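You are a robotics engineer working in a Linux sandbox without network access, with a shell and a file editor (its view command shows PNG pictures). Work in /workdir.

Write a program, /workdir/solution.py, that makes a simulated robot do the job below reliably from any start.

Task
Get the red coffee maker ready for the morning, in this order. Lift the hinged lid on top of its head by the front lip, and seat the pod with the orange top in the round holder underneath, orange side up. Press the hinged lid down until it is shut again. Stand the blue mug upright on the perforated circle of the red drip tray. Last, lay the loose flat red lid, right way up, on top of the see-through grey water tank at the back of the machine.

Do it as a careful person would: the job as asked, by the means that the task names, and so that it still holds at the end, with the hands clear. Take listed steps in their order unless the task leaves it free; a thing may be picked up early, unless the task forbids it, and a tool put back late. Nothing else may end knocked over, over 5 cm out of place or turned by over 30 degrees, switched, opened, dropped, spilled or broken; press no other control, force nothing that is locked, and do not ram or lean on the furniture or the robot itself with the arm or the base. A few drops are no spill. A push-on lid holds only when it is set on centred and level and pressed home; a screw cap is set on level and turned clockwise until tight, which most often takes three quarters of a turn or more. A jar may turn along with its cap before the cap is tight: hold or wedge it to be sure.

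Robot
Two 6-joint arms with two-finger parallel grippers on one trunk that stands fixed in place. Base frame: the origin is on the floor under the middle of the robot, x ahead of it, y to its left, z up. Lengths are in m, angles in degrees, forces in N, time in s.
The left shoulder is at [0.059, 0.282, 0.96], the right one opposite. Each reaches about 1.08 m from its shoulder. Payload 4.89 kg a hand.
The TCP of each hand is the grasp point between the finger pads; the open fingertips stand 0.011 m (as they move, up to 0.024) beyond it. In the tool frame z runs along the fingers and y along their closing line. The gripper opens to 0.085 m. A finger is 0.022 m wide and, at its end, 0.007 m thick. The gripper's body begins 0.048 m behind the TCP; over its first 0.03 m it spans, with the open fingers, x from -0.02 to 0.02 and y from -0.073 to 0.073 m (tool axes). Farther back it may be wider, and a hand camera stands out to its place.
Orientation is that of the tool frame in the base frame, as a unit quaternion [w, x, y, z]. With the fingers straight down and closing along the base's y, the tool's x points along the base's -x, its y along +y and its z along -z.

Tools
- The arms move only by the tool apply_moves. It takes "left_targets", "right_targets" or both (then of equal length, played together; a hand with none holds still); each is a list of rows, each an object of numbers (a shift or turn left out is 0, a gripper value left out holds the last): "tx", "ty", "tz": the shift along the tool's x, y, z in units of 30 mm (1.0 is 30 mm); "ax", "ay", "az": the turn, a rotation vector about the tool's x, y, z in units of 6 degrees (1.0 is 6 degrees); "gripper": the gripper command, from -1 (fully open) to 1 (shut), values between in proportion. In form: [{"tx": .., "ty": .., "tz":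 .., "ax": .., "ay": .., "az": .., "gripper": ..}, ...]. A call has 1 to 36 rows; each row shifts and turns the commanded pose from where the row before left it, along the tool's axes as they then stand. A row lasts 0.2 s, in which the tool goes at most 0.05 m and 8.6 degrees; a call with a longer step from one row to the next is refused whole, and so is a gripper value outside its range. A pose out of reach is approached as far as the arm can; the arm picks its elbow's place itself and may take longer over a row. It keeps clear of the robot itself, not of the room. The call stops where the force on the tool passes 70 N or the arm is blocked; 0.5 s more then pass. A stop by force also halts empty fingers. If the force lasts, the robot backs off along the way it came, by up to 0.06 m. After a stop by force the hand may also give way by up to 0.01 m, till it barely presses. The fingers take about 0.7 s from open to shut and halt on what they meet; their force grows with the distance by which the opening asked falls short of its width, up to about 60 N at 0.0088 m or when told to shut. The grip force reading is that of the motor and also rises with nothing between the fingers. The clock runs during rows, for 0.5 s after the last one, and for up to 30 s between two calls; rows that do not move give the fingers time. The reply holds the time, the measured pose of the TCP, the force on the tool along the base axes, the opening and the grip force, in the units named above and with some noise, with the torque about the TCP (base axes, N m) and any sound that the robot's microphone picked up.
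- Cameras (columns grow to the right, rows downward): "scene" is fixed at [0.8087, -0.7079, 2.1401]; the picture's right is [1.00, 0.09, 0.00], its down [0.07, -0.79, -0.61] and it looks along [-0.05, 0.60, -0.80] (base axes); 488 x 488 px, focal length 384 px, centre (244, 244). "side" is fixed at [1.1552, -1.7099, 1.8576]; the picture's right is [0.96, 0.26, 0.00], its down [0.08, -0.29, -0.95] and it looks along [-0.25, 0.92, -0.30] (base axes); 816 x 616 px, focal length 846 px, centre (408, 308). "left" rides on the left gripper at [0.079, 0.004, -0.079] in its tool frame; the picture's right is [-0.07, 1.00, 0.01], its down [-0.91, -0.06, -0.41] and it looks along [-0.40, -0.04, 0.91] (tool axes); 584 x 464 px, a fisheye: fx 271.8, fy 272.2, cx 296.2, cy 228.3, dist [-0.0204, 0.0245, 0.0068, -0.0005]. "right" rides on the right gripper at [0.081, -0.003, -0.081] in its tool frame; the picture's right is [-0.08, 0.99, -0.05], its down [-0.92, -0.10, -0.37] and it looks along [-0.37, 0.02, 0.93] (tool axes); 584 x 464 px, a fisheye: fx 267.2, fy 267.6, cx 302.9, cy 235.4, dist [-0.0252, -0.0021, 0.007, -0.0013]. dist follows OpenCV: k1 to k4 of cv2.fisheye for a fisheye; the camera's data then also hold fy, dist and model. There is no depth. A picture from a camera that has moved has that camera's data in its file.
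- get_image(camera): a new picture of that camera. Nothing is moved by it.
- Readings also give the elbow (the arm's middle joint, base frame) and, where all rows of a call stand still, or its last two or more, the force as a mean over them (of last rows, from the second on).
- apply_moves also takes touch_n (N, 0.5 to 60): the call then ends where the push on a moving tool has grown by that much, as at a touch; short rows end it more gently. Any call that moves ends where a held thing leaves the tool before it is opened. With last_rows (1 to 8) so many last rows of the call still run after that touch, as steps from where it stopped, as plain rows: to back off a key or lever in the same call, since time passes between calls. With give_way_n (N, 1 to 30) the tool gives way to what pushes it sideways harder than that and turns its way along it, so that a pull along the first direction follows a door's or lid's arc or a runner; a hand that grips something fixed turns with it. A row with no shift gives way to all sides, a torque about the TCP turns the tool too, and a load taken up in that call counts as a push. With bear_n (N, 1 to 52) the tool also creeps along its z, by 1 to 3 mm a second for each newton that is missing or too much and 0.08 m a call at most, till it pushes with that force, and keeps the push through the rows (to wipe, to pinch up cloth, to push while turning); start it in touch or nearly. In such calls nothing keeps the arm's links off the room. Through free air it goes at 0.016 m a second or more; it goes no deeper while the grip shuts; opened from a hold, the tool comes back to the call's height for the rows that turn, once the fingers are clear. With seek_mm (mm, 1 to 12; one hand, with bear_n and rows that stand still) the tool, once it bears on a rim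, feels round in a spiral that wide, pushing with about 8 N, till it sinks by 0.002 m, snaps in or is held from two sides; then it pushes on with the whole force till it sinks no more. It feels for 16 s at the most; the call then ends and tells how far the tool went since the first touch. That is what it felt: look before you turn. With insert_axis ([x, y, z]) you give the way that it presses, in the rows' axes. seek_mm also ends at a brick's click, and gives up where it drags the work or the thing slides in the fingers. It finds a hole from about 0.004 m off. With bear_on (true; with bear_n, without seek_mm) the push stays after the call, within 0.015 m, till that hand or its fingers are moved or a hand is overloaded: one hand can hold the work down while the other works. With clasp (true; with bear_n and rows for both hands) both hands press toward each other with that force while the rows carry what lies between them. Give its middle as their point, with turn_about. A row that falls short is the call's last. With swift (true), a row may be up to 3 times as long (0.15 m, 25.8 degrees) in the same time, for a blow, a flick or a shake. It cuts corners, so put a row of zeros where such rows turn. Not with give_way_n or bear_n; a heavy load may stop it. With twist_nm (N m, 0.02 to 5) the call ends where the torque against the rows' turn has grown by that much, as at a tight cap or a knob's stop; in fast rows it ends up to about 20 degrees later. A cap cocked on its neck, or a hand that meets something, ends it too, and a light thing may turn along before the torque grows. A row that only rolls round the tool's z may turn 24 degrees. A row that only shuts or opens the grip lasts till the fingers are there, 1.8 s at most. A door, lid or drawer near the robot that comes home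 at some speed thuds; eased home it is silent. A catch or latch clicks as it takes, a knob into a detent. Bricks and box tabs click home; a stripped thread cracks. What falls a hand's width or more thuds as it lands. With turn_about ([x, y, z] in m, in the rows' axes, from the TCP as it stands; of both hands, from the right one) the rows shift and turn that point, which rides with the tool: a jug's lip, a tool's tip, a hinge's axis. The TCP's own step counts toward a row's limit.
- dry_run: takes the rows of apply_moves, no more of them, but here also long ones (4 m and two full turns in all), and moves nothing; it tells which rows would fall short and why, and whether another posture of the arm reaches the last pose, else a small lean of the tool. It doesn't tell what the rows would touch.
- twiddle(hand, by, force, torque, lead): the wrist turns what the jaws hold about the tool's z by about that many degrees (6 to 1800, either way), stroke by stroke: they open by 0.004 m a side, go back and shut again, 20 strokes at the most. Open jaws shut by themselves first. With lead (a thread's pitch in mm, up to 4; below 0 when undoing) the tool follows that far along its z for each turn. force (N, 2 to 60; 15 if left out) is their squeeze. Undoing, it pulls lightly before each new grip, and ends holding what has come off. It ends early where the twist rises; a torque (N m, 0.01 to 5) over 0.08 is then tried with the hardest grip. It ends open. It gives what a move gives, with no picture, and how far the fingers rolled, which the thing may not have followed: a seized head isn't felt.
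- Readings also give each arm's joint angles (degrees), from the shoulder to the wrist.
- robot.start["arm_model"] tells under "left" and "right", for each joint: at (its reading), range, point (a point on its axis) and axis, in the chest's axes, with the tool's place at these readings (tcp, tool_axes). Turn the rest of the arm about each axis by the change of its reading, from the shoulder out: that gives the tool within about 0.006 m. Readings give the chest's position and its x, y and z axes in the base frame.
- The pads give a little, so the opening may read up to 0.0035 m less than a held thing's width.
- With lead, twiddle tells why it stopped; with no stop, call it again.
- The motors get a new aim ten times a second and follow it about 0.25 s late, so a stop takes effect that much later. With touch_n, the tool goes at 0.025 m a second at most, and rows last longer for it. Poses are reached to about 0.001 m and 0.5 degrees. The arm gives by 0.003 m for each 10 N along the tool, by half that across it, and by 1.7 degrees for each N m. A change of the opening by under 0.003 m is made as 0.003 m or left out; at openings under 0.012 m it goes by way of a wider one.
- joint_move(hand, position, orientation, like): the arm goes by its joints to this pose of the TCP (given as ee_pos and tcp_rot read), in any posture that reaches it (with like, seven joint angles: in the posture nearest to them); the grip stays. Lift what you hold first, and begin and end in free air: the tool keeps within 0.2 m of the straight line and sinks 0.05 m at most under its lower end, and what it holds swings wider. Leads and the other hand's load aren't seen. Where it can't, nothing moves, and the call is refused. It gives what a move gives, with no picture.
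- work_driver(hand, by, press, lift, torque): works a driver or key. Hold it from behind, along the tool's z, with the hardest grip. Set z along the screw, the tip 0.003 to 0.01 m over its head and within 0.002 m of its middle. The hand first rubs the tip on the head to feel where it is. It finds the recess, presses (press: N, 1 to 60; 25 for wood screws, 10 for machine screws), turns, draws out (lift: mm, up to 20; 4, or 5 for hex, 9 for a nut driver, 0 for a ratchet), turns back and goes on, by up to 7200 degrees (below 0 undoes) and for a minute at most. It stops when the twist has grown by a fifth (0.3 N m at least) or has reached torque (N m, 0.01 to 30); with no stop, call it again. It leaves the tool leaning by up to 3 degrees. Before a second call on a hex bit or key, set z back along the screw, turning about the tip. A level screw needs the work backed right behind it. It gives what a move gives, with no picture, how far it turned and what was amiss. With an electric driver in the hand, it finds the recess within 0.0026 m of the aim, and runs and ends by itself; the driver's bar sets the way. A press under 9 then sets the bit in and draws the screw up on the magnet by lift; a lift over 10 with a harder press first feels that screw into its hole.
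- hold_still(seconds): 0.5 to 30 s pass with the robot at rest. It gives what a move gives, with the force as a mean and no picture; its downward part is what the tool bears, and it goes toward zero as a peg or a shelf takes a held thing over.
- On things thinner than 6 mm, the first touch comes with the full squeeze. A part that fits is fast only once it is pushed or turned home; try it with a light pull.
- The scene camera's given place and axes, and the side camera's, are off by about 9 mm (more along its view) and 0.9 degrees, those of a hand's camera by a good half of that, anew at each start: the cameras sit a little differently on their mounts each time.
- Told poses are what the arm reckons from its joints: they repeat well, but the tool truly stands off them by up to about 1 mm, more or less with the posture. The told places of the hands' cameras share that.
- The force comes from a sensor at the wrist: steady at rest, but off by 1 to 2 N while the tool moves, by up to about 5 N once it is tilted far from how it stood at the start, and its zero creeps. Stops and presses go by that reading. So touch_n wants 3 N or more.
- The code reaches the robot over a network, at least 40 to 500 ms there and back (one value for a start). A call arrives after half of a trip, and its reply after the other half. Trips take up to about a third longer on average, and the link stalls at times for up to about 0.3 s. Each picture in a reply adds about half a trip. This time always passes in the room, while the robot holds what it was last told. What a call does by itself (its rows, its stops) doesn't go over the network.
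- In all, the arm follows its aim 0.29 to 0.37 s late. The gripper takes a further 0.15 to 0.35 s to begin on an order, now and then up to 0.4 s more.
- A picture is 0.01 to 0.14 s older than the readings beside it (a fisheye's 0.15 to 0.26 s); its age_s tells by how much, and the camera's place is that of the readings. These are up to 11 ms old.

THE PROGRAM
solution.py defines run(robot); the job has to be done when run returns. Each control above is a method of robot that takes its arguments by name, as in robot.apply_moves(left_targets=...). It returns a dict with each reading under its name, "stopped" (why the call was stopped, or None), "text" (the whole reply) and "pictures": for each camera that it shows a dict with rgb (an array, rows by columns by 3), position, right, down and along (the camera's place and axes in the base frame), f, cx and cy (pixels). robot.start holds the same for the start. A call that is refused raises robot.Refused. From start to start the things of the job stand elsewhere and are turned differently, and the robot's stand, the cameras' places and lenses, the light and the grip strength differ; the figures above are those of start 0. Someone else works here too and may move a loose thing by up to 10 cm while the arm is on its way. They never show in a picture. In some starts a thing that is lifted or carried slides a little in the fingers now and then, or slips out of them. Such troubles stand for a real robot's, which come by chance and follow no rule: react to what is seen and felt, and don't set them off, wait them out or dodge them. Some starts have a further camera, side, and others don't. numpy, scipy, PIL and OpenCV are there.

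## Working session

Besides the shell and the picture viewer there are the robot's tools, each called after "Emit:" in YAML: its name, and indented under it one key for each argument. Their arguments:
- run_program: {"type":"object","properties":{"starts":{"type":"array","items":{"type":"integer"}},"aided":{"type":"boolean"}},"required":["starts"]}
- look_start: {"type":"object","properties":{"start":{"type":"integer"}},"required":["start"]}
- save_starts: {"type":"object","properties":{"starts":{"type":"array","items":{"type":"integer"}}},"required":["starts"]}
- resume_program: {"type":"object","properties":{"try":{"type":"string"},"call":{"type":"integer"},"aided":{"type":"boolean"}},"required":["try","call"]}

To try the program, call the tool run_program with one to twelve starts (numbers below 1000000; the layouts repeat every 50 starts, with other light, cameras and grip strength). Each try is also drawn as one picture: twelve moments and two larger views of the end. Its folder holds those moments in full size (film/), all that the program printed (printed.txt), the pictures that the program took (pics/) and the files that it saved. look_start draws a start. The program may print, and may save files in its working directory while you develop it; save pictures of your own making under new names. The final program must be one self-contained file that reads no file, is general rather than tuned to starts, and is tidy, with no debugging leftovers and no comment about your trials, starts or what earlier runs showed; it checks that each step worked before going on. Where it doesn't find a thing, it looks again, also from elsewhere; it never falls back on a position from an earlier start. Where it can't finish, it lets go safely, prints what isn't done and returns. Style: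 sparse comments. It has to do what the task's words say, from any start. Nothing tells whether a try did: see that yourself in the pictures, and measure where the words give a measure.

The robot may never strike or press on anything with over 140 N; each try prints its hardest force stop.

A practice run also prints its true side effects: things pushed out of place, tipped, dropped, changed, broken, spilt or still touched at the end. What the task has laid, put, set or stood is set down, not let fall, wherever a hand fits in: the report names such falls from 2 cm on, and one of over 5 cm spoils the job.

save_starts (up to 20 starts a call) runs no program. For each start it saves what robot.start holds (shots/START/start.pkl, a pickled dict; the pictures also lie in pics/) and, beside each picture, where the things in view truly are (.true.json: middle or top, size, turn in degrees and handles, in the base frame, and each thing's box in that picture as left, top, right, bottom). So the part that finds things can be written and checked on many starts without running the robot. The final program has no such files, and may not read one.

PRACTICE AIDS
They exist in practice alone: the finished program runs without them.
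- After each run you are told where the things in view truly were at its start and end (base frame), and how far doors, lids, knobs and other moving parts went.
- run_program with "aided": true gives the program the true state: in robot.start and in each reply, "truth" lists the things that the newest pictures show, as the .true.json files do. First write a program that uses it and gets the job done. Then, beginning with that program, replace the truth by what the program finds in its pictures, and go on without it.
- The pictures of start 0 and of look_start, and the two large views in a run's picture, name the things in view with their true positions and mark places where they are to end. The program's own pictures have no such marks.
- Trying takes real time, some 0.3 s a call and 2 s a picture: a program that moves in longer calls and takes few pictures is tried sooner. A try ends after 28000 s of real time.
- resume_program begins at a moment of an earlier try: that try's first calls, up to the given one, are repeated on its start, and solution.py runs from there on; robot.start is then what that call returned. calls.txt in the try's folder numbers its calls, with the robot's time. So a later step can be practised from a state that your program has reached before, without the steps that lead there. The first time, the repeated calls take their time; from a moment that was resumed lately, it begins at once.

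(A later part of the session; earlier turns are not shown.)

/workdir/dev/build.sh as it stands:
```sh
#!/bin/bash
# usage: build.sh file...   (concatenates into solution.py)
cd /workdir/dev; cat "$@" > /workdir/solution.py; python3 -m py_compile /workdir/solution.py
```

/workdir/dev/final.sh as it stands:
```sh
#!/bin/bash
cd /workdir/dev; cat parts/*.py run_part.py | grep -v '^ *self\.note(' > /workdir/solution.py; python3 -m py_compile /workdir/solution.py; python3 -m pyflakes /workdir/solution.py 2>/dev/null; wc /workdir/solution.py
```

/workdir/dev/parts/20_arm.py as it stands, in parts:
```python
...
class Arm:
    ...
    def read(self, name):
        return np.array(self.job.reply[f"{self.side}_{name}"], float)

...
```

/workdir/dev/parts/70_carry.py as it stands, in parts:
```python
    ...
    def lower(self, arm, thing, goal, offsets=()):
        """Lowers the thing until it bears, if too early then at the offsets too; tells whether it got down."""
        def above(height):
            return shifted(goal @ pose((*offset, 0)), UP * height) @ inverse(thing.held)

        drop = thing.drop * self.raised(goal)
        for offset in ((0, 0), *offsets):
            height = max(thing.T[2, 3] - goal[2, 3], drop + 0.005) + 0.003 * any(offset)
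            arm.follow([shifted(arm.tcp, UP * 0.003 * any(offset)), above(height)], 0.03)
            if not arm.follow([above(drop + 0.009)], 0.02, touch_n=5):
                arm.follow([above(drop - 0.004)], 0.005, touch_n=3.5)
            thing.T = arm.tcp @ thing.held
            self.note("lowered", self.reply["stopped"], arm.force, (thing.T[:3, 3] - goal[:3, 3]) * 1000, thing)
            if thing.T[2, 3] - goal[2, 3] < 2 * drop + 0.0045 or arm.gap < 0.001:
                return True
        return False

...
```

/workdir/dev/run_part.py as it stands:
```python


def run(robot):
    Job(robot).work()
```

```bash
cd /workdir; cp dev/final_046.py solution.py; cat dev/parts/20_arm.py
```

```text
# ---------------------------------------------------------------- moving an arm

class Arm:
    def __init__(self, side, job):
        self.side, self.job = side, job
        self.kin = Kinematics(side, job.robot.start)
        self.eye = inverse(self.tcp) @ told_pose(job.robot.start["pictures"][side])

    def read(self, name):
        return np.array(self.job.reply[f"{self.side}_{name}"], float)

    @property
    def tcp(self):
        return pose(self.read("ee_pos"), Rotation.from_quat(np.roll(self.read("tcp_rot"), -1)).as_matrix())

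    @property
    def joints(self):
        return np.delete(self.read("joint angles"), 2)

    @property
    def gap(self):
        return float(self.read("finger_gap"))

    @property
    def force(self):
        return self.read("ft_force")

    @property
    def other(self):
        return self.job.arms[SIDES[self.side == "left"]]

    def clearance(self, q, space, hand=None, alone=False):
        """Least distance to the room, to the arm's own links and to the other arm."""
        centres, radii = self.kin.balls(q, hand_balls(self.gap) if hand is None else hand)

        def gaps(a, ra, b, rb):
            return (np.linalg.norm(a[:, :, None] - b[:, None], axis=-1) - ra[:, None] - rb).min((1, 2))

        best = (space.distance(centres) - radii).min(1)
        own = gaps(centres[:, WRIST_BALLS:], radii[WRIST_BALLS:], centres[:, :ARM_BALLS], radii[:ARM_BALLS])
        folded = gaps(centres[:, ARM_BALLS:], radii[ARM_BALLS:], centres[:, :5], radii[:5])
        best = np.minimum(best, np.minimum(own, folded) - 0.005)
        if not alone:
            theirs = self.other.kin.balls(self.other.joints, hand_balls(FULL_GAP))
            best = np.minimum(best, gaps(centres, radii, *theirs) - 0.03)
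        return best

    def rate(self, poses, space, hand=None):
        """Clearance and joint angles at each pose, the other arm left aside; -1 where out of reach."""
        q = self.kin.solve(poses)
        clear = np.full(len(q), -1.0)
        good = np.flatnonzero(~np.isnan(q[:, 0]))
        for part in np.array_split(good, len(good) // 500 + 1):
            if len(part):
                clear[part] = self.clearance(q[part], space, hand, alone=True)
        return clear, q

    def send(self, rows, **options):
        for i in range(0, len(rows), 36):
            reply = self.job.call("apply_moves", **{f"{self.side}_targets": rows[i:i + 36]}, **options)
            if reply["stopped"]:
                return reply["stopped"]
            if "out of reach" in reply["text"]:
                return "out of reach"
        return None

    def follow(self, poses, speed=0.2, spin=38.0, gap=None, **options):
        """Goes along the poses with a soft start and end; gives the reason if it was stopped."""
        poses = [self.tcp] + list(poses)
        costs = [max(d / speed, a / spin, 1e-6) / 0.2 for d, a in map(apart, poses, poses[1:])]
        marks = np.concatenate([[0], np.cumsum(costs)])
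        if marks[-1] < 0.5:
            steps = np.ones(1)
        else:
            steps = np.concatenate([[0.5], np.ones(int(np.ceil(marks[-1])) - 1), [0.5]])
        rows, last = [], poses[0]
        for mark in np.cumsum(steps) / steps.sum() * marks[-1]:
            i = int(np.clip(np.searchsorted(marks, mark) - 1, 0, len(costs) - 1))
            now = between(poses[i], poses[i + 1], (mark - marks[i]) / costs[i])
            change = inverse(last) @ now
            values = np.concatenate([change[:3, 3] / 0.03, np.degrees(rotvec(change[:3, :3])) / 6])
            rows.append(dict(zip(("tx", "ty", "tz", "ax", "ay", "az"), map(float, values))))
            last = now
        if gap is not None:
            rows[0]["gripper"] = self.grip_value(gap)
        return self.send(rows + [{}, {}], **options)

    @staticmethod
    def grip_value(gap):
        return float(np.clip(1 - 2 * gap / FULL_GAP, -1, 1))

    def grip(self, gap):
        self.send([{"gripper": self.grip_value(gap)}, {}, {}])

    def travel(self, goal, space, speed=0.22, gap=None):
        """Goes through free space to a pose or to joint angles."""
        q = goal if np.ndim(goal) == 1 else self.kin.solve(goal)[0]
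        if np.isnan(q[0]):
            raise Trouble(f"a pose is out of the {self.side} arm's reach")
        path = find_path(lambda line: self.clearance(line, space), self.joints, q, self.kin.low, self.kin.high)
        if path is None:
            raise Trouble(f"the {self.side} arm has no free way")
        poses = list(self.kin.forward(np.vstack([line_between(a, b)[1:] for a, b in zip(path, path[1:])])))
        stopped = self.follow(poses, speed, gap=gap)
        if stopped and (np.array(apart(self.tcp, poses[-1])) > (0.005, 2.0)).any():
            raise Trouble(f"the {self.side} arm was stopped on its way: {stopped}")
```

```bash
cd /workdir; python3 - <<'E'
import glob,re,numpy as np
R={}
for f in sorted(glob.glob('runs/04[2347]_*/log.txt')):
    L=open(f).read().split('\n')
    for i,l in enumerate(L):
        if ' lowered ' in l:
            v=re.findall(r'\[([-0-9. e]+)\]',l)
            name='tank' if 'tank lid' in l else 'mug' if 'mug' in l else 'pod'
            j=i
            while ' lowered ' in L[j]: j+=1
            goal='inspect' in L[j]
            z=float(v[1].split()[2]); e=float(v[2].split()[2])
            R.setdefault((name,goal,j==i+1),[]).append((z,e,f[5:-8].replace('_start','/'),'TOUCH' in l))
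for k,v in sorted(R.items()):
    z=np.array([x[0] for x in v])
    print(k,len(v),'touch',sum(x[3] for x in v),np.round(np.percentile(z,[0,10,50,90,100]),1))
    if not k[2]: print('   ',[(x[2],x[0],x[1]) for x in v])
E
```

```text
('mug', False, True) 7 touch 7 [0.3 1.3 2.3 2.6 2.7]
('mug', True, True) 33 touch 33 [ 0.9  1.4  3.8  6.9 14.3]
('pod', False, True) 4 touch 4 [-1.6 -1.5 -1.4  0.2  0.8]
('pod', True, True) 33 touch 33 [10.4 11.2 12.1 14.3 16. ]
('tank', False, True) 33 touch 33 [0.1 0.3 1.6 2.7 3.5]
('tank', True, False) 15 touch 15 [4.9 5.5 7.  8.5 8.9]
    [('042/28', 6.4, 5.8), ('042/28', 5.6, 5.0), ('042/28', 7.3, 5.7), ('042/28', 5.9, 5.3), ('042/28', 5.6, 5.0), ('042/28', 5.7, 5.0), ('042/28', 8.3, 5.7), ('044/128', 4.9, 4.0), ('044/136', 8.5, 2.7), ('044/136', 8.9, 3.0), ('044/136', 8.5, 2.7), ('044/136', 8.5, 2.7), ('047/2050', 7.0, 2.6), ('047/2050', 7.4, 2.0), ('047/2050', 5.5, 3.1)]
('tank', True, True) 33 touch 33 [0.6 0.9 2.  3.5 6. ]
```

```bash
cd /workdir; grep -A1 "lowered.*mug" runs/04[2347]_*/log.txt | grep -v '^--' | python3 -c "
import sys,re
L=sys.stdin.read().strip().split('\n')
for a,b in zip(L[::2],L[1::2]):
    v=re.findall(r'\[([-0-9. e]+)\]',a)
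    if float(v[1].split()[2])>5.5: print(a[5:190]); print('      ',b[28:190])
"; sed -n '/^class Mug/,/^class TankLid/p' dev/parts/40_things.py | head -24
```

```text
042_start102/log.txt:[109 p42 246s] lowered TOUCH [ 4.9 1.2 -2.6] [0.5 0.8 5.7] mug err [-1.2 -1.9  3.4] yaw 0.6 lean 0.6/0 size [-0.4 -0.2]
       14 p44 255s] inspect fit 0.59/216 [0.7 1.2 3.5] mug err [-0.5 -1.2  1.3] yaw 2.4 lean 0.2/0 size [-0.4 -0.2]
042_start28/log.txt:[126 p45 261s] lowered TOUCH [-1.6 0. -3.5] [ 0.3 -0. 9. ] mug err [-0.  -1.   3.7] yaw 1.8 lean 0.4/2 size [-0.3 -0.7]
       1 p47 268s] inspect fit 0.61/263 [-1.9 4.6 3.9] mug err [ 1.  -0.8  3.4] yaw 3.7 lean 0.4/0 size [-0.3 -0.7]
043_start113/log.txt:[112 p43 243s] lowered TOUCH [ 1.8 0.4 -2.2] [ 0.3 -0. 14.3] mug err [-0.5 -2.2  2.1] yaw -1.3 lean 0.4/2 size [-1.   1.2]
       17 p45 251s] inspect fit 0.56/249 [-0.7 1.6 5.5] mug err [ 0.7 -0.4  1.3] yaw 1.8 lean 0.3/0 size [-1.   1.2]
043_start114/log.txt:[126 p50 249s] lowered TOUCH [2.9 0.6 0.3] [-0.4 -0.1 6.8] mug err [-0.6 -2.3  3.9] yaw -1.4 lean 0.2/0 size [-0.3 -2.7]
       31 p52 258s] inspect fit 0.57/244 [-0.8 -1. 5.1] mug err [-0.8 -2.3  2.5] yaw -1.8 lean 0.9/0 size [-0.3 -2.7]
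043_start119/log.txt:[114 p44 223s] lowered TOUCH [-1.8 -1.9 -3.8] [ 0.4 0.3 12.1] mug err [-0.6 -2.6  2.8] yaw -2.2 lean 0.2/2 size [-1.2  0.3]
       19 p46 229s] inspect fit 0.57/251 [2. 4.1 5. ] mug err [ 0.5 -1.2  1.6] yaw 0.5 lean 0.8/0 size [-1.2  0.3]
043_start121/log.txt:[114 p43 256s] lowered TOUCH [ 1.4 -0.9 -0.6] [ 0.8 -0.5 6.9] mug err [-1.5  0.2  4.5] yaw -0.8 lean 0.4/2 size [-1.3 -0.7]
       19 p45 265s] inspect fit 0.69/219 [-0.9 2.1 2.8] mug err [-2.1  1.7  2.7] yaw -1.4 lean 0.6/0 size [-1.3 -0.7]
044_start133/log.txt:[134 p48 280s] lowered TOUCH [ 0.7 -1.4 -2.3] [-0.5 -0.2 5.8] mug err [-3.  -1.2  1.3] yaw -0.2 lean 0.1/1 size [-1.2 -0.5]
       39 p50 288s] inspect fit 0.63/236 [0.3 1. 4.8] mug err [-1.8 -1.4  0.3] yaw 0.2 lean 0.4/0 size [-1.2 -0.5]
class Mug(Thing):
    """Its handle points along x; its size is radius and height."""

    name, colour = "mug", "blue"
    least_share, sway = 0.28, 0.01
    yaws, symmetry, stopover_yaws = range(-195, 16, 10), (0,), range(0, 360, 45)
    rise, offsets, safe_slide, steps_by_feel = 0.014, (), 0.008, 8
    sights, tolerance = ((20, 15),), (0.012, 0.007, 6.0)
    play = (0.0015, 0.001, 0.003, 3.0, 6.0, 3.0)
    WALL = 0.011

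    def __init__(self, scale):
        super().__init__(scale)
        self.size, self.size_spread = np.array([0.0407, 0.0995]) * scale, np.array([0.002, 0.005])
        self.seen_at, self.extent = 0.055 * scale, (0.12 * scale, 0.09 * scale)

    @property
    def height(self):
        return self.size[1]

    def parts(self, size):
        r, h = size
        return [lathe((0, r - 0.0046), (0.002, r - 0.002), (0.006, r - 0.0006), (h - 0.002, r), (h, r - 0.002))]
```

```bash
cd /workdir/dev; sed -i 's/0.005, touch_n=3.5)/0.005, touch_n=4.5)/' parts/70_carry.py; sed -i 's/rise, offsets, safe_slide, steps_by_feel = 0.014, (), 0.008, 8/rise, offsets, safe_slide, steps_by_feel = 0.014, ((0, 0),), 0.008, 8/' parts/40_things.py; ./final.sh; diff final_046.py ../solution.py; ./build.sh parts/*.py x_dbg.py
```

```text
 1950 11671 97576 /workdir/solution.py
905c905
<     rise, offsets, safe_slide, steps_by_feel = 0.014, (), 0.008, 8
---
>     rise, offsets, safe_slide, steps_by_feel = 0.014, ((0, 0),), 0.008, 8
1809c1809
<                 arm.follow([above(drop - 0.004)], 0.005, touch_n=3.5)
---
>                 arm.follow([above(drop - 0.004)], 0.005, touch_n=4.5)
```

Emit:
run_program:
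  starts: [113,119,28,121,2050,136]
  aided: true

```text
start 113: the program ran to its end; ended at 365 s after 180 calls; force stops 0; side effects: none; picture: runs/049_start113/film.png
truly, at the start (base frame, m): coffee maker lid middle [0.846, 0.225, 1.206], turned to -0.0 degrees (shut 0.0, open 80.0); mild coffee pod middle [0.729, -0.071, 0.914], turned -84.0 degrees; mug middle [0.657, -0.492, 0.938], turned -13.0 degrees; drip tray top [0.828, 0.177, 0.925], turned -12.0 degrees; water tank lid middle [0.868, -0.141, 0.903], turned 68.0 degrees; coffee maker water tank middle [0.929, 0.361, 1.053], turned -24.0 degrees
truly, at the end (base frame, m): coffee maker lid middle [0.846, 0.225, 1.207], turned to 0.2 degrees (shut 0.0, open 80.0); mild coffee pod middle [0.837, 0.208, 1.166], turned -85.0 degrees; pod holder top [0.839, 0.209, 1.144], turned -24.0 degrees; mug middle [0.848, 0.176, 0.972], turned -9.0 degrees; drip tray top [0.828, 0.177, 0.925], turned -12.0 degrees; water tank lid middle [0.93, 0.361, 1.163], turned 156.0 degrees; coffee maker water tank middle [0.929, 0.361, 1.053], turned -24.0 degrees
truly, parts that move: coffee maker lid turns from 0 (shut) to 80 (open) degrees: -0 at the start, -0 to 76.8 on the way, 0.2 at the end; eight ounce brew button slides from 0 (shut) to 2 (open) mm: -0 at the start, -0 to -0 on the way, -0 at the end; six ounce brew button slides from 0 (shut) to 2 (open) mm: -0 at the start, -0 to -0 on the way, -0 at the end; coffee maker power button slides from 0 (shut) to 2 (open) mm: -0 at the start, -0 to -0 on the way, -0 at the end; tap lever turns from 0 (shut) to 55 (open) degrees: 0 at the start, 0 to 0 on the way, 0 at the end; tap spout turns from 0 (shut) to -60 (open) degrees: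 0 at the start, 0 to 0 on the way, 0 at the end; drying rack link turns from 0 (shut) to 85 (open) degrees: -0 at the start, -0 to -0 on the way, -0 at the end; drying rack link turns from 0 (shut) to 85 (open) degrees: -0 at the start, -0 to -0 on the way, -0 at the end
The coffee maker is ready.

start 119: the program ran to its end; ended at 488 s after 267 calls; force stops 0; side effects: none; picture: runs/049_start119/film.png
truly, at the start (base frame, m): coffee maker lid middle [0.847, 0.283, 1.271], turned to -0.0 degrees (shut 0.0, open 80.0); mild coffee pod middle [0.686, 0.033, 0.969], turned 116.0 degrees; pod holder top [0.839, 0.267, 1.207], turned -24.0 degrees; mug middle [0.661, -0.372, 0.994], turned 7.0 degrees; drip tray top [0.83, 0.235, 0.981], turned -19.0 degrees; water tank lid middle [0.896, -0.048, 0.957], turned 149.0 degrees; coffee maker water tank middle [0.933, 0.423, 1.112], turned 156.0 degrees
truly, at the end (base frame, m): coffee maker lid middle [0.847, 0.283, 1.271], turned to 0.2 degrees (shut 0.0, open 80.0); mild coffee pod middle [0.841, 0.267, 1.23], turned 129.0 degrees; pod holder top [0.84, 0.266, 1.207], turned -24.0 degrees; mug middle [0.815, 0.244, 1.03], turned 151.0 degrees; drip tray top [0.83, 0.235, 0.981], turned -19.0 degrees; water tank lid middle [0.935, 0.423, 1.227], turned 155.0 degrees; coffee maker water tank middle [0.933, 0.423, 1.112], turned 156.0 degrees
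truly, parts that move: coffee maker lid turns from 0 (shut) to 80 (open) degrees: -0 at the start, -0 to 76.8 on the way, 0.2 at the end; tap lever turns from 0 (shut) to 55 (open) degrees: 0 at the start, 0 to 0 on the way, 0 at the end; coffee maker power button slides from 0 (shut) to 2 (open) mm: -0 at the start, -0 to -0 on the way, -0 at the end; tap spout turns from 0 (shut) to -60 (open) degrees: 0 at the start, 0 to 0 on the way, 0 at the end; six ounce brew button slides from 0 (shut) to 2 (open) mm: -0 at the start, -0 to -0 on the way, -0 at the end; eight ounce brew button slides from 0 (shut) to 2 (open) mm: -0 at the start, -0 to -0 on the way, -0 at the end; drying rack link turns from 0 (shut) to 85 (open) degrees: 0 at the start, 0 to 0 on the way, 0 at the end; drying rack link turns from 0 (shut) to 85 (open) degrees: 0 at the start, 0 to 0 on the way, 0 at the end
The coffee maker is ready.

start 28: the program ran to its end; ended at 565 s after 277 calls; force stops 0; side effects: none; picture: runs/049_start28/film.png
truly, at the start (base frame, m): coffee maker lid middle [0.825, 0.203, 1.275], turned to -0.0 degrees (shut 0.0, open 80.0); mild coffee pod middle [0.633, -0.149, 0.972], turned 34.0 degrees; pod holder top [0.816, 0.187, 1.211], turned -29.0 degrees; mug middle [0.672, -0.467, 0.998], turned -44.0 degrees; drip tray top [0.806, 0.164, 0.984], turned -42.0 degrees; water tank lid middle [0.845, -0.228, 0.96], turned 7.0 degrees; coffee maker water tank middle [0.923, 0.336, 1.116], turned 151.0 degrees; pod coffee maker middle [0.877, 0.252, 1.1], turned -29.0 degrees; eight ounce brew button middle [0.906, 0.187, 1.114], slid to -0.0 (shut 0.0, open 0.002); coffee maker drip tray middle [0.82, 0.148, 0.966], turned -42.0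 degrees; six ounce brew button middle [0.906, 0.187, 1.08], slid to -0.0 (shut 0.0, open 0.002); coffee maker power button middle [0.906, 0.187, 1.042], slid to -0.0 (shut 0.0, open 0.002)
truly, at the end (base frame, m): coffee maker lid middle [0.824, 0.203, 1.276], turned to 0.3 degrees (shut 0.0, open 80.0); mild coffee pod middle [0.813, 0.187, 1.234], turned 69.0 degrees; pod holder top [0.815, 0.187, 1.211], turned -29.0 degrees; mug middle [0.804, 0.146, 1.034], turned -93.0 degrees; drip tray top [0.806, 0.164, 0.984], turned -42.0 degrees; water tank lid middle [0.923, 0.335, 1.231], turned 151.0 degrees; coffee maker water tank middle [0.923, 0.335, 1.116], turned 151.0 degrees
truly, parts that move: coffee maker lid turns from 0 (shut) to 80 (open) degrees: -0 at the start, -0 to 76.3 on the way, 0.3 at the end; eight ounce brew button slides from 0 (shut) to 2 (open) mm: -0 at the start, -0 to -0 on the way, -0 at the end; six ounce brew button slides from 0 (shut) to 2 (open) mm: -0 at the start, -0 to -0 on the way, -0 at the end; coffee maker power button slides from 0 (shut) to 2 (open) mm: -0 at the start, -0 to -0 on the way, -0 at the end; tap lever turns from 0 (shut) to 55 (open) degrees: 0 at the start, 0 to 0 on the way, 0 at the end; tap spout turns from 0 (shut) to -60 (open) degrees: 0 at the start, 0 to 0 on the way, 0 at the end
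The coffee maker is ready.

start 121: the program ran to its end; ended at 472 s after 222 calls; force stops 0; side effects: none; picture: runs/049_start121/film.png
truly, at the start (base frame, m): coffee maker lid middle [0.795, 0.251, 1.361], turned to -0.0 degrees (shut 0.0, open 80.0); mild coffee pod middle [0.694, -0.062, 1.054], turned -128.0 degrees; mug middle [0.578, -0.273, 1.085], turned 83.0 degrees; drip tray top [0.776, 0.197, 1.07], turned -8.0 degrees; water tank lid middle [0.849, -0.085, 1.042], turned -32.0 degrees; coffee maker water tank middle [0.88, 0.395, 1.2], turned 157.0 degrees; pod coffee maker middle [0.842, 0.306, 1.183], turned -23.0 degrees; coffee maker drip tray middle [0.797, 0.191, 1.05], turned -8.0 degrees; eight ounce brew button middle [0.878, 0.244, 1.198], slid to -0.0 (shut 0.0, open 0.002); six ounce brew button middle [0.878, 0.244, 1.164], slid to -0.0 (shut 0.0, open 0.002); coffee maker power button middle [0.878, 0.244, 1.125], slid to -0.0 (shut 0.0, open 0.002); mug middle [0.901, -0.404, 1.083], turned 152.0 degrees
truly, at the end (base frame, m): coffee maker lid middle [0.795, 0.251, 1.361], turned to 0.3 degrees (shut 0.0, open 80.0); mild coffee pod middle [0.789, 0.233, 1.318], turned -113.0 degrees; pod holder top [0.788, 0.235, 1.295], turned -23.0 degrees; mug middle [0.762, 0.211, 1.124], turned 144.0 degrees; drip tray top [0.776, 0.197, 1.07], turned -8.0 degrees; water tank lid middle [0.881, 0.395, 1.315], turned -23.0 degrees; coffee maker water tank middle [0.88, 0.395, 1.2], turned 157.0 degrees
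truly, parts that move: coffee maker lid turns from 0 (shut) to 80 (open) degrees: -0 at the start, -0 to 76.4 on the way, 0.3 at the end; eight ounce brew button slides from 0 (shut) to 2 (open) mm: -0 at the start, -0 to -0 on the way, -0 at the end; six ounce brew button slides from 0 (shut) to 2 (open) mm: -0 at the start, -0 to -0 on the way, -0 at the end; coffee maker power button slides from 0 (shut) to 2 (open) mm: -0 at the start, -0 to -0 on the way, -0 at the end; tap lever turns from 0 (shut) to 55 (open) degrees: 0 at the start, 0 to 0 on the way, 0 at the end; tap spout turns from 0 (shut) to -60 (open) degrees: 0 at the start, 0 to 0 on the way, 0 at the end; drying rack link turns from 0 (shut) to 85 (open) degrees: -0 at the start, -0 to -0 on the way, -0 at the end; drying rack link turns from 0 (shut) to 85 (open) degrees: -0 at the start, -0 to -0 on the way, -0 at the end
The coffee maker is ready.

start 2050: the program ran to its end; ended at 433 s after 231 calls; force stops 0; side effects: none; picture: runs/049_start2050/film.png
truly, at the start (base frame, m): coffee maker lid middle [0.873, 0.19, 1.343], turned to -0.0 degrees (shut 0.0, open 80.0); mild coffee pod middle [0.841, -0.068, 1.046], turned -44.0 degrees; pod holder top [0.865, 0.175, 1.28], turned -28.0 degrees; mug middle [0.644, -0.504, 1.076], turned -8.0 degrees; drip tray top [0.848, 0.155, 1.062], turned -33.0 degrees; water tank lid middle [0.878, -0.203, 1.034], turned -44.0 degrees; coffee maker water tank middle [0.966, 0.319, 1.187], turned 153.0 degrees; pod coffee maker middle [0.923, 0.239, 1.171], turned -28.0 degrees; coffee maker drip tray middle [0.864, 0.142, 1.043], turned -33.0 degrees
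truly, at the end (base frame, m): coffee maker lid middle [0.873, 0.19, 1.344], turned to 0.3 degrees (shut 0.0, open 80.0); mild coffee pod middle [0.863, 0.174, 1.303], turned -43.0 degrees; pod holder top [0.865, 0.175, 1.28], turned -28.0 degrees; mug middle [0.836, 0.168, 1.116], turned 139.0 degrees; drip tray top [0.848, 0.155, 1.062], turned -33.0 degrees; water tank lid middle [0.967, 0.321, 1.3], turned -27.0 degrees; coffee maker water tank middle [0.966, 0.319, 1.187], turned 153.0 degrees
truly, parts that move: coffee maker lid turns from 0 (shut) to 80 (open) degrees: -0 at the start, -0 to 76.3 on the way, 0.3 at the end; eight ounce brew button slides from 0 (shut) to 2 (open) mm: -0 at the start, -0 to -0 on the way, -0 at the end; six ounce brew button slides from 0 (shut) to 2 (open) mm: -0 at the start, -0 to -0 on the way, -0 at the end; coffee maker power button slides from 0 (shut) to 2 (open) mm: -0 at the start, -0 to -0 on the way, -0 at the end; tap lever turns from 0 (shut) to 55 (open) degrees: 0 at the start, 0 to 0 on the way, 0 at the end; tap spout turns from 0 (shut) to -60 (open) degrees: 0 at the start, 0 to 0 on the way, 0 at the end; drying rack link turns from 0 (shut) to 85 (open) degrees: -0 at the start, -0 to -0 on the way, -0 at the end; drying rack link turns from 0 (shut) to 85 (open) degrees: -0 at the start, -0 to -0 on the way, -0 at the end
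The coffee maker is ready.

start 136: the program ran to its end; ended at 402 s after 175 calls; force stops 0; side effects: none; picture: runs/049_start136/film.png
truly, at the start (base frame, m): coffee maker lid middle [0.869, 0.186, 1.116], turned to -0.0 degrees (shut 0.0, open 80.0); mild coffee pod middle [0.771, -0.045, 0.847], turned -139.0 degrees; pod holder top [0.862, 0.172, 1.059], turned -29.0 degrees; mug middle [0.65, -0.309, 0.87], turned -84.0 degrees; drip tray top [0.839, 0.138, 0.858], turned -18.0 degrees; water tank lid middle [0.878, -0.106, 0.837], turned 56.0 degrees; coffee maker water tank middle [0.956, 0.304, 0.975], turned 151.0 degrees
truly, at the end (base frame, m): coffee maker lid middle [0.869, 0.186, 1.116], turned to 0.2 degrees (shut 0.0, open 80.0); mild coffee pod middle [0.862, 0.17, 1.079], turned -134.0 degrees; pod holder top [0.862, 0.172, 1.059], turned -29.0 degrees; mug middle [0.84, 0.123, 0.902], turned -84.0 degrees; drip tray top [0.839, 0.138, 0.858], turned -18.0 degrees; water tank lid middle [0.957, 0.304, 1.076], turned 151.0 degrees; coffee maker water tank middle [0.956, 0.304, 0.975], turned 151.0 degrees
truly, parts that move: coffee maker lid turns from 0 (shut) to 80 (open) degrees: -0 at the start, -0 to 76.7 on the way, 0.2 at the end; eight ounce brew button slides from 0 (shut) to 2 (open) mm: -0 at the start, -0 to -0 on the way, -0 at the end; six ounce brew button slides from 0 (shut) to 2 (open) mm: -0 at the start, -0 to -0 on the way, -0 at the end; coffee maker power button slides from 0 (shut) to 2 (open) mm: -0 at the start, -0 to -0 on the way, -0 at the end; tap spout turns from 0 (shut) to -60 (open) degrees: 0 at the start, 0 to 0 on the way, 0 at the end; tap lever turns from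 0 (shut) to 55 (open) degrees: 0 at the start, 0 to 0 on the way, 0 at the end; drying rack link turns from 0 (shut) to 85 (open) degrees: 0 at the start, 0 to 0 on the way, -0 at the end; drying rack link turns from 0 (shut) to 85 (open) degrees: -0 at the start, -0 to -0 on the way, -0 at the end
The coffee maker is ready.
```

```bash
cd /workdir; (cd dev; ./final.sh); for d in runs/049_*; do echo == $d; grep -E "lowered|inspect|TROUBLE|FINAL|thud" $d/log.txt | cut -c1-135; done
```

```text
 1950 11671 97576 /workdir/solution.py
== runs/049_start113
[58 p22 137s] lowered TOUCH [-0.7 1. 0.5] [ 0.1 -0.6 14.1] pod err [ 0.1 -0.7  0.6] yaw 0.0 lean 0.1/1
[63 p24 144s] inspect fit 0.82/94 [-1.8 -2.6 -1.4] pod err [-0.1 -0.8 -0.9] yaw 0.0 lean 0.9/0
[113 p43 243s] lowered TOUCH [ 1.4 0.2 -0.5] [0.2 1. 6.8] mug err [ 0.4 -3.1  1.6] yaw -2.8 lean 0.5/2 size [-1.  1.]
[116 p43 248s] lowered TOUCH [ 1.7 0.4 -1. ] [-0.2 0. 6.8] mug err [-0.1 -2.9  1.6] yaw -2.8 lean 0.3/2 size [-1.  1.]
[121 p45 256s] inspect fit 0.63/279 [0.5 1.6 5.5] mug err [ 0.7 -2.8  1.5] yaw -5.3 lean 0.7/0 size [-1.  1.]
[138 p52 291s] lowered TOUCH [-0.1 -0.7 2. ] [-0.1 0.1 2.6] tank lid err [-0.3 -0.6  1.2] yaw 0.1 lean 0.2/0
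[172 p66 348s] lowered TOUCH [-1.4 -0.4 1.6] [-0.3 -0.3 2.8] tank lid err [-0.7 -0.8  1.9] yaw 0.4 lean 0.2/0
[179 p69 361s] inspect fit 0.91/196 [ 0.8 -0.4 1. ] tank lid err [ 0.4 -0.9  0.2] yaw 0.4 lean 0.2/0
[180 p69 365s] FINAL lid 0.2 mug 2.2/0 tank 1.0/0 yaw 0.1
== runs/049_start119
[56 p22 123s] lowered TOUCH [-0.9 -1.4 -0.7] [ 0.2 -0.3 13. ] pod err [-0.7  0.1 -0.6] yaw 0.0 lean 0.3/1
[61 p24 129s] inspect fit 0.95/106 [-2.9 0.2 0.7] pod err [-3.6  0.8  0.1] yaw 0.0 lean 0.3/0
[105 p40 224s] lowered TOUCH [ 0. -0.4 -2.6] [-0.8 0.2 2.1] mug err [0.1 2.3 3.5] yaw -0.1 lean 0.2/0 size [-1.2  0.2]
[133 p52 273s] lowered TOUCH [-1.7 -1.1 -5. ] [-0.3 -0.4 5.5] mug err [-2.2  2.1  2.6] yaw -0.6 lean 0.2/0 size [-0.7  0. ]
[136 p52 278s] lowered TOUCH [-1.1 -0.4 -4.2] [ 1. -0.5 5.4] mug err [-1.9  2.   2.5] yaw -0.4 lean 0.2/0 size [-0.7  0. ]
[141 p54 286s] inspect fit 0.64/225 [ 0.9 -0.8 2.3] mug err [-1.5  1.6 -0.4] yaw -0.8 lean 0.4/0 size [-0.7  0. ]
[159 p61 323s] lowered TOUCH [-0.2 -0.4 0.3] [0.3 0.4 3.3] tank lid err [-0.4  0.3  2.7] yaw 0.2 lean 0.4/1
[188 p73 373s] lowered TOUCH [-0.8 -1. -1.7] [-0. 0.3 1.5] tank lid err [-0.6  0.6  1.8] yaw 0.4 lean 0.1/0
[214 p84 407s] lowered TOUCH [-1. -0.6 -0.9] [-0.3 0. 1.5] tank lid err [-0.9  0.   1.8] yaw 0.6 lean 0.1/0
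[234 p92 434s] TROUBLE the tank lid is not in the hand
[259 p103 471s] lowered TOUCH [-1.3 -0.6 -2.4] [-0.5 0.6 3.4] tank lid err [-0.6  0.7  1.4] yaw 0.5 lean 0.2/0
[266 p106 483s] inspect fit 0.85/229 [0.8 0.4 0.8] tank lid err [-0.4  0.5 -1.2] yaw 0.3 lean 0.4/0
[267 p106 488s] FINAL lid 0.2 mug 2.6/0 tank 2.0/0 yaw -0.2
== runs/049_start121
[58 p22 142s] lowered TOUCH [ 0.9 -1. 0.5] [-0.8 0.2 11.5] pod err [-0.3 -0.1  1.9] yaw 0.0 lean 0.1/1
[63 p24 150s] inspect fit 0.92/110 [ 1.8 -3.1 -1.2] pod err [-0.2 -0.2  0.2] yaw 0.0 lean 1.4/0
[96 p35 223s] TROUBLE the mug is no longer where it was
[123 p47 275s] TROUBLE the mug is not in the hand
[152 p60 331s] lowered TOUCH [ 1.5 -0.5 -0.4] [ 0.8 -0.6 7. ] mug err [-1.5 -0.5  3.9] yaw -0.1 lean 0.8/1 size [-1.4 -0.3]
[155 p60 336s] lowered TOUCH [ 1.3 -0.5 -0.5] [-0. 0.6 7.2] mug err [-1.9 -0.4  3.5] yaw -0.7 lean 0.5/2 size [-1.4 -0.3]
[160 p62 345s] inspect fit 0.72/226 [-0.4 4. 2.9] mug err [-1.4  1.5  2.3] yaw -1.0 lean 0.8/0 size [-1.4 -0.3]
[178 p69 386s] lowered TOUCH [ 1.2 -1.3 2. ] [-0.3 0.8 0.7] tank lid err [0.2 0.2 1.5] yaw 0.0 lean 0.2/0
[214 p84 454s] lowered TOUCH [0.8 0. 0.9] [-0.2 -0.1 1.1] tank lid err [-0.4  0.4  2. ] yaw 0.0 lean 0.3/0
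[221 p87 467s] inspect fit 0.89/217 [ 0.5 -0.5 1. ] tank lid err [0.3 0.2 1.9] yaw -0.1 lean 0.8/0
[222 p87 471s] FINAL lid 0.3 mug 3.1/0 tank 1.0/0 yaw -0.1
== runs/049_start136
[58 p22 152s] lowered TOUCH [ 1.1 -0.8 1.7] [ 0.4 0.1 12.4] pod err [-0.1  0.2  0.7] yaw 0.0 lean 0.2/1
[63 p24 161s] inspect fit 0.88/89 [ 0. -2.1 -0.6] pod err [-0.6  0.1  0.7] yaw 0.0 lean 0.7/0
[111 p41 268s] lowered TOUCH [ 0. -1.5 -0.9] [0.1 0.6 0.6] mug err [ 0.5 -2.4  1.9] yaw -0.3 lean 0.3/0 size [-0.2  0.1]
[116 p43 278s] inspect fit 0.58/211 [ 0.4 0.8 -0.2] mug err [ 1.4 -2.1  1.1] yaw 2.2 lean 0.2/0 size [-0.2  0.1]
[133 p50 315s] lowered TOUCH [ 0.5 -0.9 0.7] [0.2 0. 0.8] tank lid err [-0.4  0.   1.2] yaw 0.2 lean 0.7/0
[167 p64 382s] lowered TOUCH [ 0.1 -0.9 1.1] [-0.8 0.9 3.7] tank lid err [-0.8 -0.3  4. ] yaw 0.0 lean 0.4/0
[174 p67 396s] inspect fit 0.90/186 [-0.2 0.8 1.3] tank lid err [-0.2 -0.3  1.6] yaw 0.1 lean 0.5/0
[175 p67 402s] FINAL lid 0.2 mug 3.0/0 tank 1.0/0 yaw -0.3
== runs/049_start2050
[38 p14 99s] TROUBLE the pod is no longer where it was
[67 p26 149s] lowered TOUCH [ 2.1 -1.3 1.1] [-0.5 -0.1 11.4] pod err [-1.  -0.5  2.1] yaw 0.0 lean 0.1/0
[72 p28 155s] inspect fit 0.94/94 [-4.4 -1.2 -0.6] pod err [-1.9 -0.3  1.1] yaw 0.0 lean 0.5/0
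[119 p44 246s] lowered TOUCH [-1.4 0.3 -1.1] [ 1. -0.6 0.2] mug err [1.2 2.2 0.9] yaw -2.6 lean 0.6/1 size [ 0.7 -1.2]
[148 p57 296s] lowered TOUCH [ 1.8 -0.8 -2.4] [ 1.1 -0.4 3.4] mug err [-0.6 -0.8  2.8] yaw -1.3 lean 0.3/0 size [ 0.6 -0.5]
[153 p59 303s] inspect fit 0.74/235 [0.8 1.2 2.7] mug err [-0.9  0.3  2.2] yaw 0.5 lean 0.0/0 size [ 0.6 -0.5]
[171 p66 339s] lowered TOUCH [-0.6 -0.9 -0.3] [ 0.3 -0.4 -0.5] tank lid err [-0.1  0.2  0.5] yaw -0.1 lean 0.2/0
[194 p75 378s] lowered TOUCH [1.3 0. 0.2] [-0. -0.2 2. ] tank lid err [0.3 0.2 3. ] yaw 0.3 lean 0.2/0
[223 p87 418s] lowered TOUCH [ 2.4 -0.9 0.5] [-0.4 -0.1 1.7] tank lid err [-0.4  0.   3. ] yaw -0.6 lean 0.5/0
[230 p90 427s] inspect fit 0.89/182 [ 0.6 -2. 0.4] tank lid err [ 0.7 -0.9  0.7] yaw -0.2 lean 0.6/0
[231 p90 433s] FINAL lid 0.3 mug 3.1/0 tank 2.2/0 yaw 0.1
== runs/049_start28
[38 p14 105s] TROUBLE the pod is no longer where it was
[67 p26 159s] lowered TOUCH [-1.3 -0.6 -1. ] [ 0.7 0. 10.6] pod err [-3.1 -1.3  0.6] yaw 0.0 lean 0.4/1
[72 p28 166s] inspect fit 0.91/97 [-4.3 -1.9 -0.6] pod err [-2.  -0.9  0.3] yaw 0.0 lean 0.5/0
[126 p45 286s] lowered TOUCH [ 0. -0.3 -2.4] [-0.7 -0.8 1.3] mug err [ 1.  -2.6  2.8] yaw 2.8 lean 0.2/1 size [-0.3 -0.8]
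[152 p56 337s] lowered TOUCH [-1. -0.4 1. ] [-0.8 0.3 5. ] mug err [-0.4 -3.2  4.2] yaw 0.2 lean 0.6/1 size [-0.7 -0.5]
[155 p56 342s] lowered TOUCH [-1.4 -0.7 -0.6] [-0.1 -0.2 4.7] mug err [ 0.2 -3.2  4.2] yaw -0.4 lean 0.1/0 size [-0.7 -0.5]
[160 p58 352s] inspect fit 0.58/233 [-0. 1. 3.2] mug err [-0.1 -2.4  2.5] yaw 0.8 lean 0.5/0 size [-0.7 -0.5]
[178 p66 384s] lowered TOUCH [-0.1 0.6 0.1] [-0.6 -0.2 1.6] tank lid err [-0.3  0.   3.2] yaw -0.3 lean 0.5/0
[197 p73 423s] lowered TOUCH [0.8 0.3 0.6] [0.6 0.3 1.9] tank lid err [-0.3 -0.5  3.4] yaw 0.3 lean 0.1/0
[222 p83 467s] lowered TOUCH [-2.1 1.3 0.8] [ 0.5 -0.4 1.9] tank lid err [-0.8  0.   3.4] yaw 0.2 lean 0.1/0
[249 p94 510s] lowered TOUCH [-2.1 0.5 -0.2] [-1. 0.2 6.1] tank lid err [-0.5 -0.3  5.6] yaw -0.4 lean 0.3/0
[252 p94 516s] lowered TOUCH [-2.5 0.8 -0.5] [0.8 3.4 6. ] tank lid err [-0.8 -0.1  5.6] yaw -0.0 lean 0.2/0
[255 p94 521s] lowered TOUCH [-1.7 2.1 -1.1] [-1.4 -2.4 6. ] tank lid err [-1.  -0.8  5.5] yaw -0.2 lean 0.1/0
[258 p94 527s] lowered TOUCH [-2. 0.6 -1.4] [ 2.1 -1.6 6.2] tank lid err [-0.4 -0.1  5.7] yaw -0.1 lean 0.1/0
[261 p94 533s] lowered TOUCH [-2. 0.7 -1.2] [-2.6 1.3 6. ] tank lid err [-1.2 -0.1  5.5] yaw -0.2 lean 0.2/0
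[264 p94 538s] lowered TOUCH [-3.1 -1.2 -0.5] [2.6 3.8 6.2] tank lid err [-1.  -0.6  5.7] yaw -0.3 lean 0.2/0
[266 p94 542s] lowered TOUCH [-1.7 2.9 -1.5] [-1.7 -2. 8.7] tank lid err [-0.3 -0.5  6.2] yaw -0.1 lean 0.6/1
[269 p94 548s] lowered TOUCH [-2.6 1.5 -0.4] [0.1 0.1 6. ] tank lid err [-0.5 -0.3  5.5] yaw -0.2 lean 0.2/0
[276 p97 561s] inspect fit 0.90/234 [0.7 0.3 1.2] tank lid err [ 0.1 -0.   0.7] yaw -0.3 lean 0.8/0
[277 p97 565s] FINAL lid 0.3 mug 2.2/0 tank 0.0/0 yaw -0.2
```

```bash
cd /workdir; diff dev/final_046.py solution.py; grep -n -E "note\(|pickle|open\(|truth|import time|traceback" solution.py; tail -5 solution.py; cp solution.py dev/final_050.py
```

```text
905c905
<     rise, offsets, safe_slide, steps_by_feel = 0.014, (), 0.008, 8
---
>     rise, offsets, safe_slide, steps_by_feel = 0.014, ((0, 0),), 0.008, 8
1809c1809
<                 arm.follow([above(drop - 0.004)], 0.005, touch_n=3.5)
---
>                 arm.follow([above(drop - 0.004)], 0.005, touch_n=4.5)
        print("Not done: " + ", ".join(name for name, _ in steps) if steps else "The coffee maker is ready.")


def run(robot):
    Job(robot).work()
```

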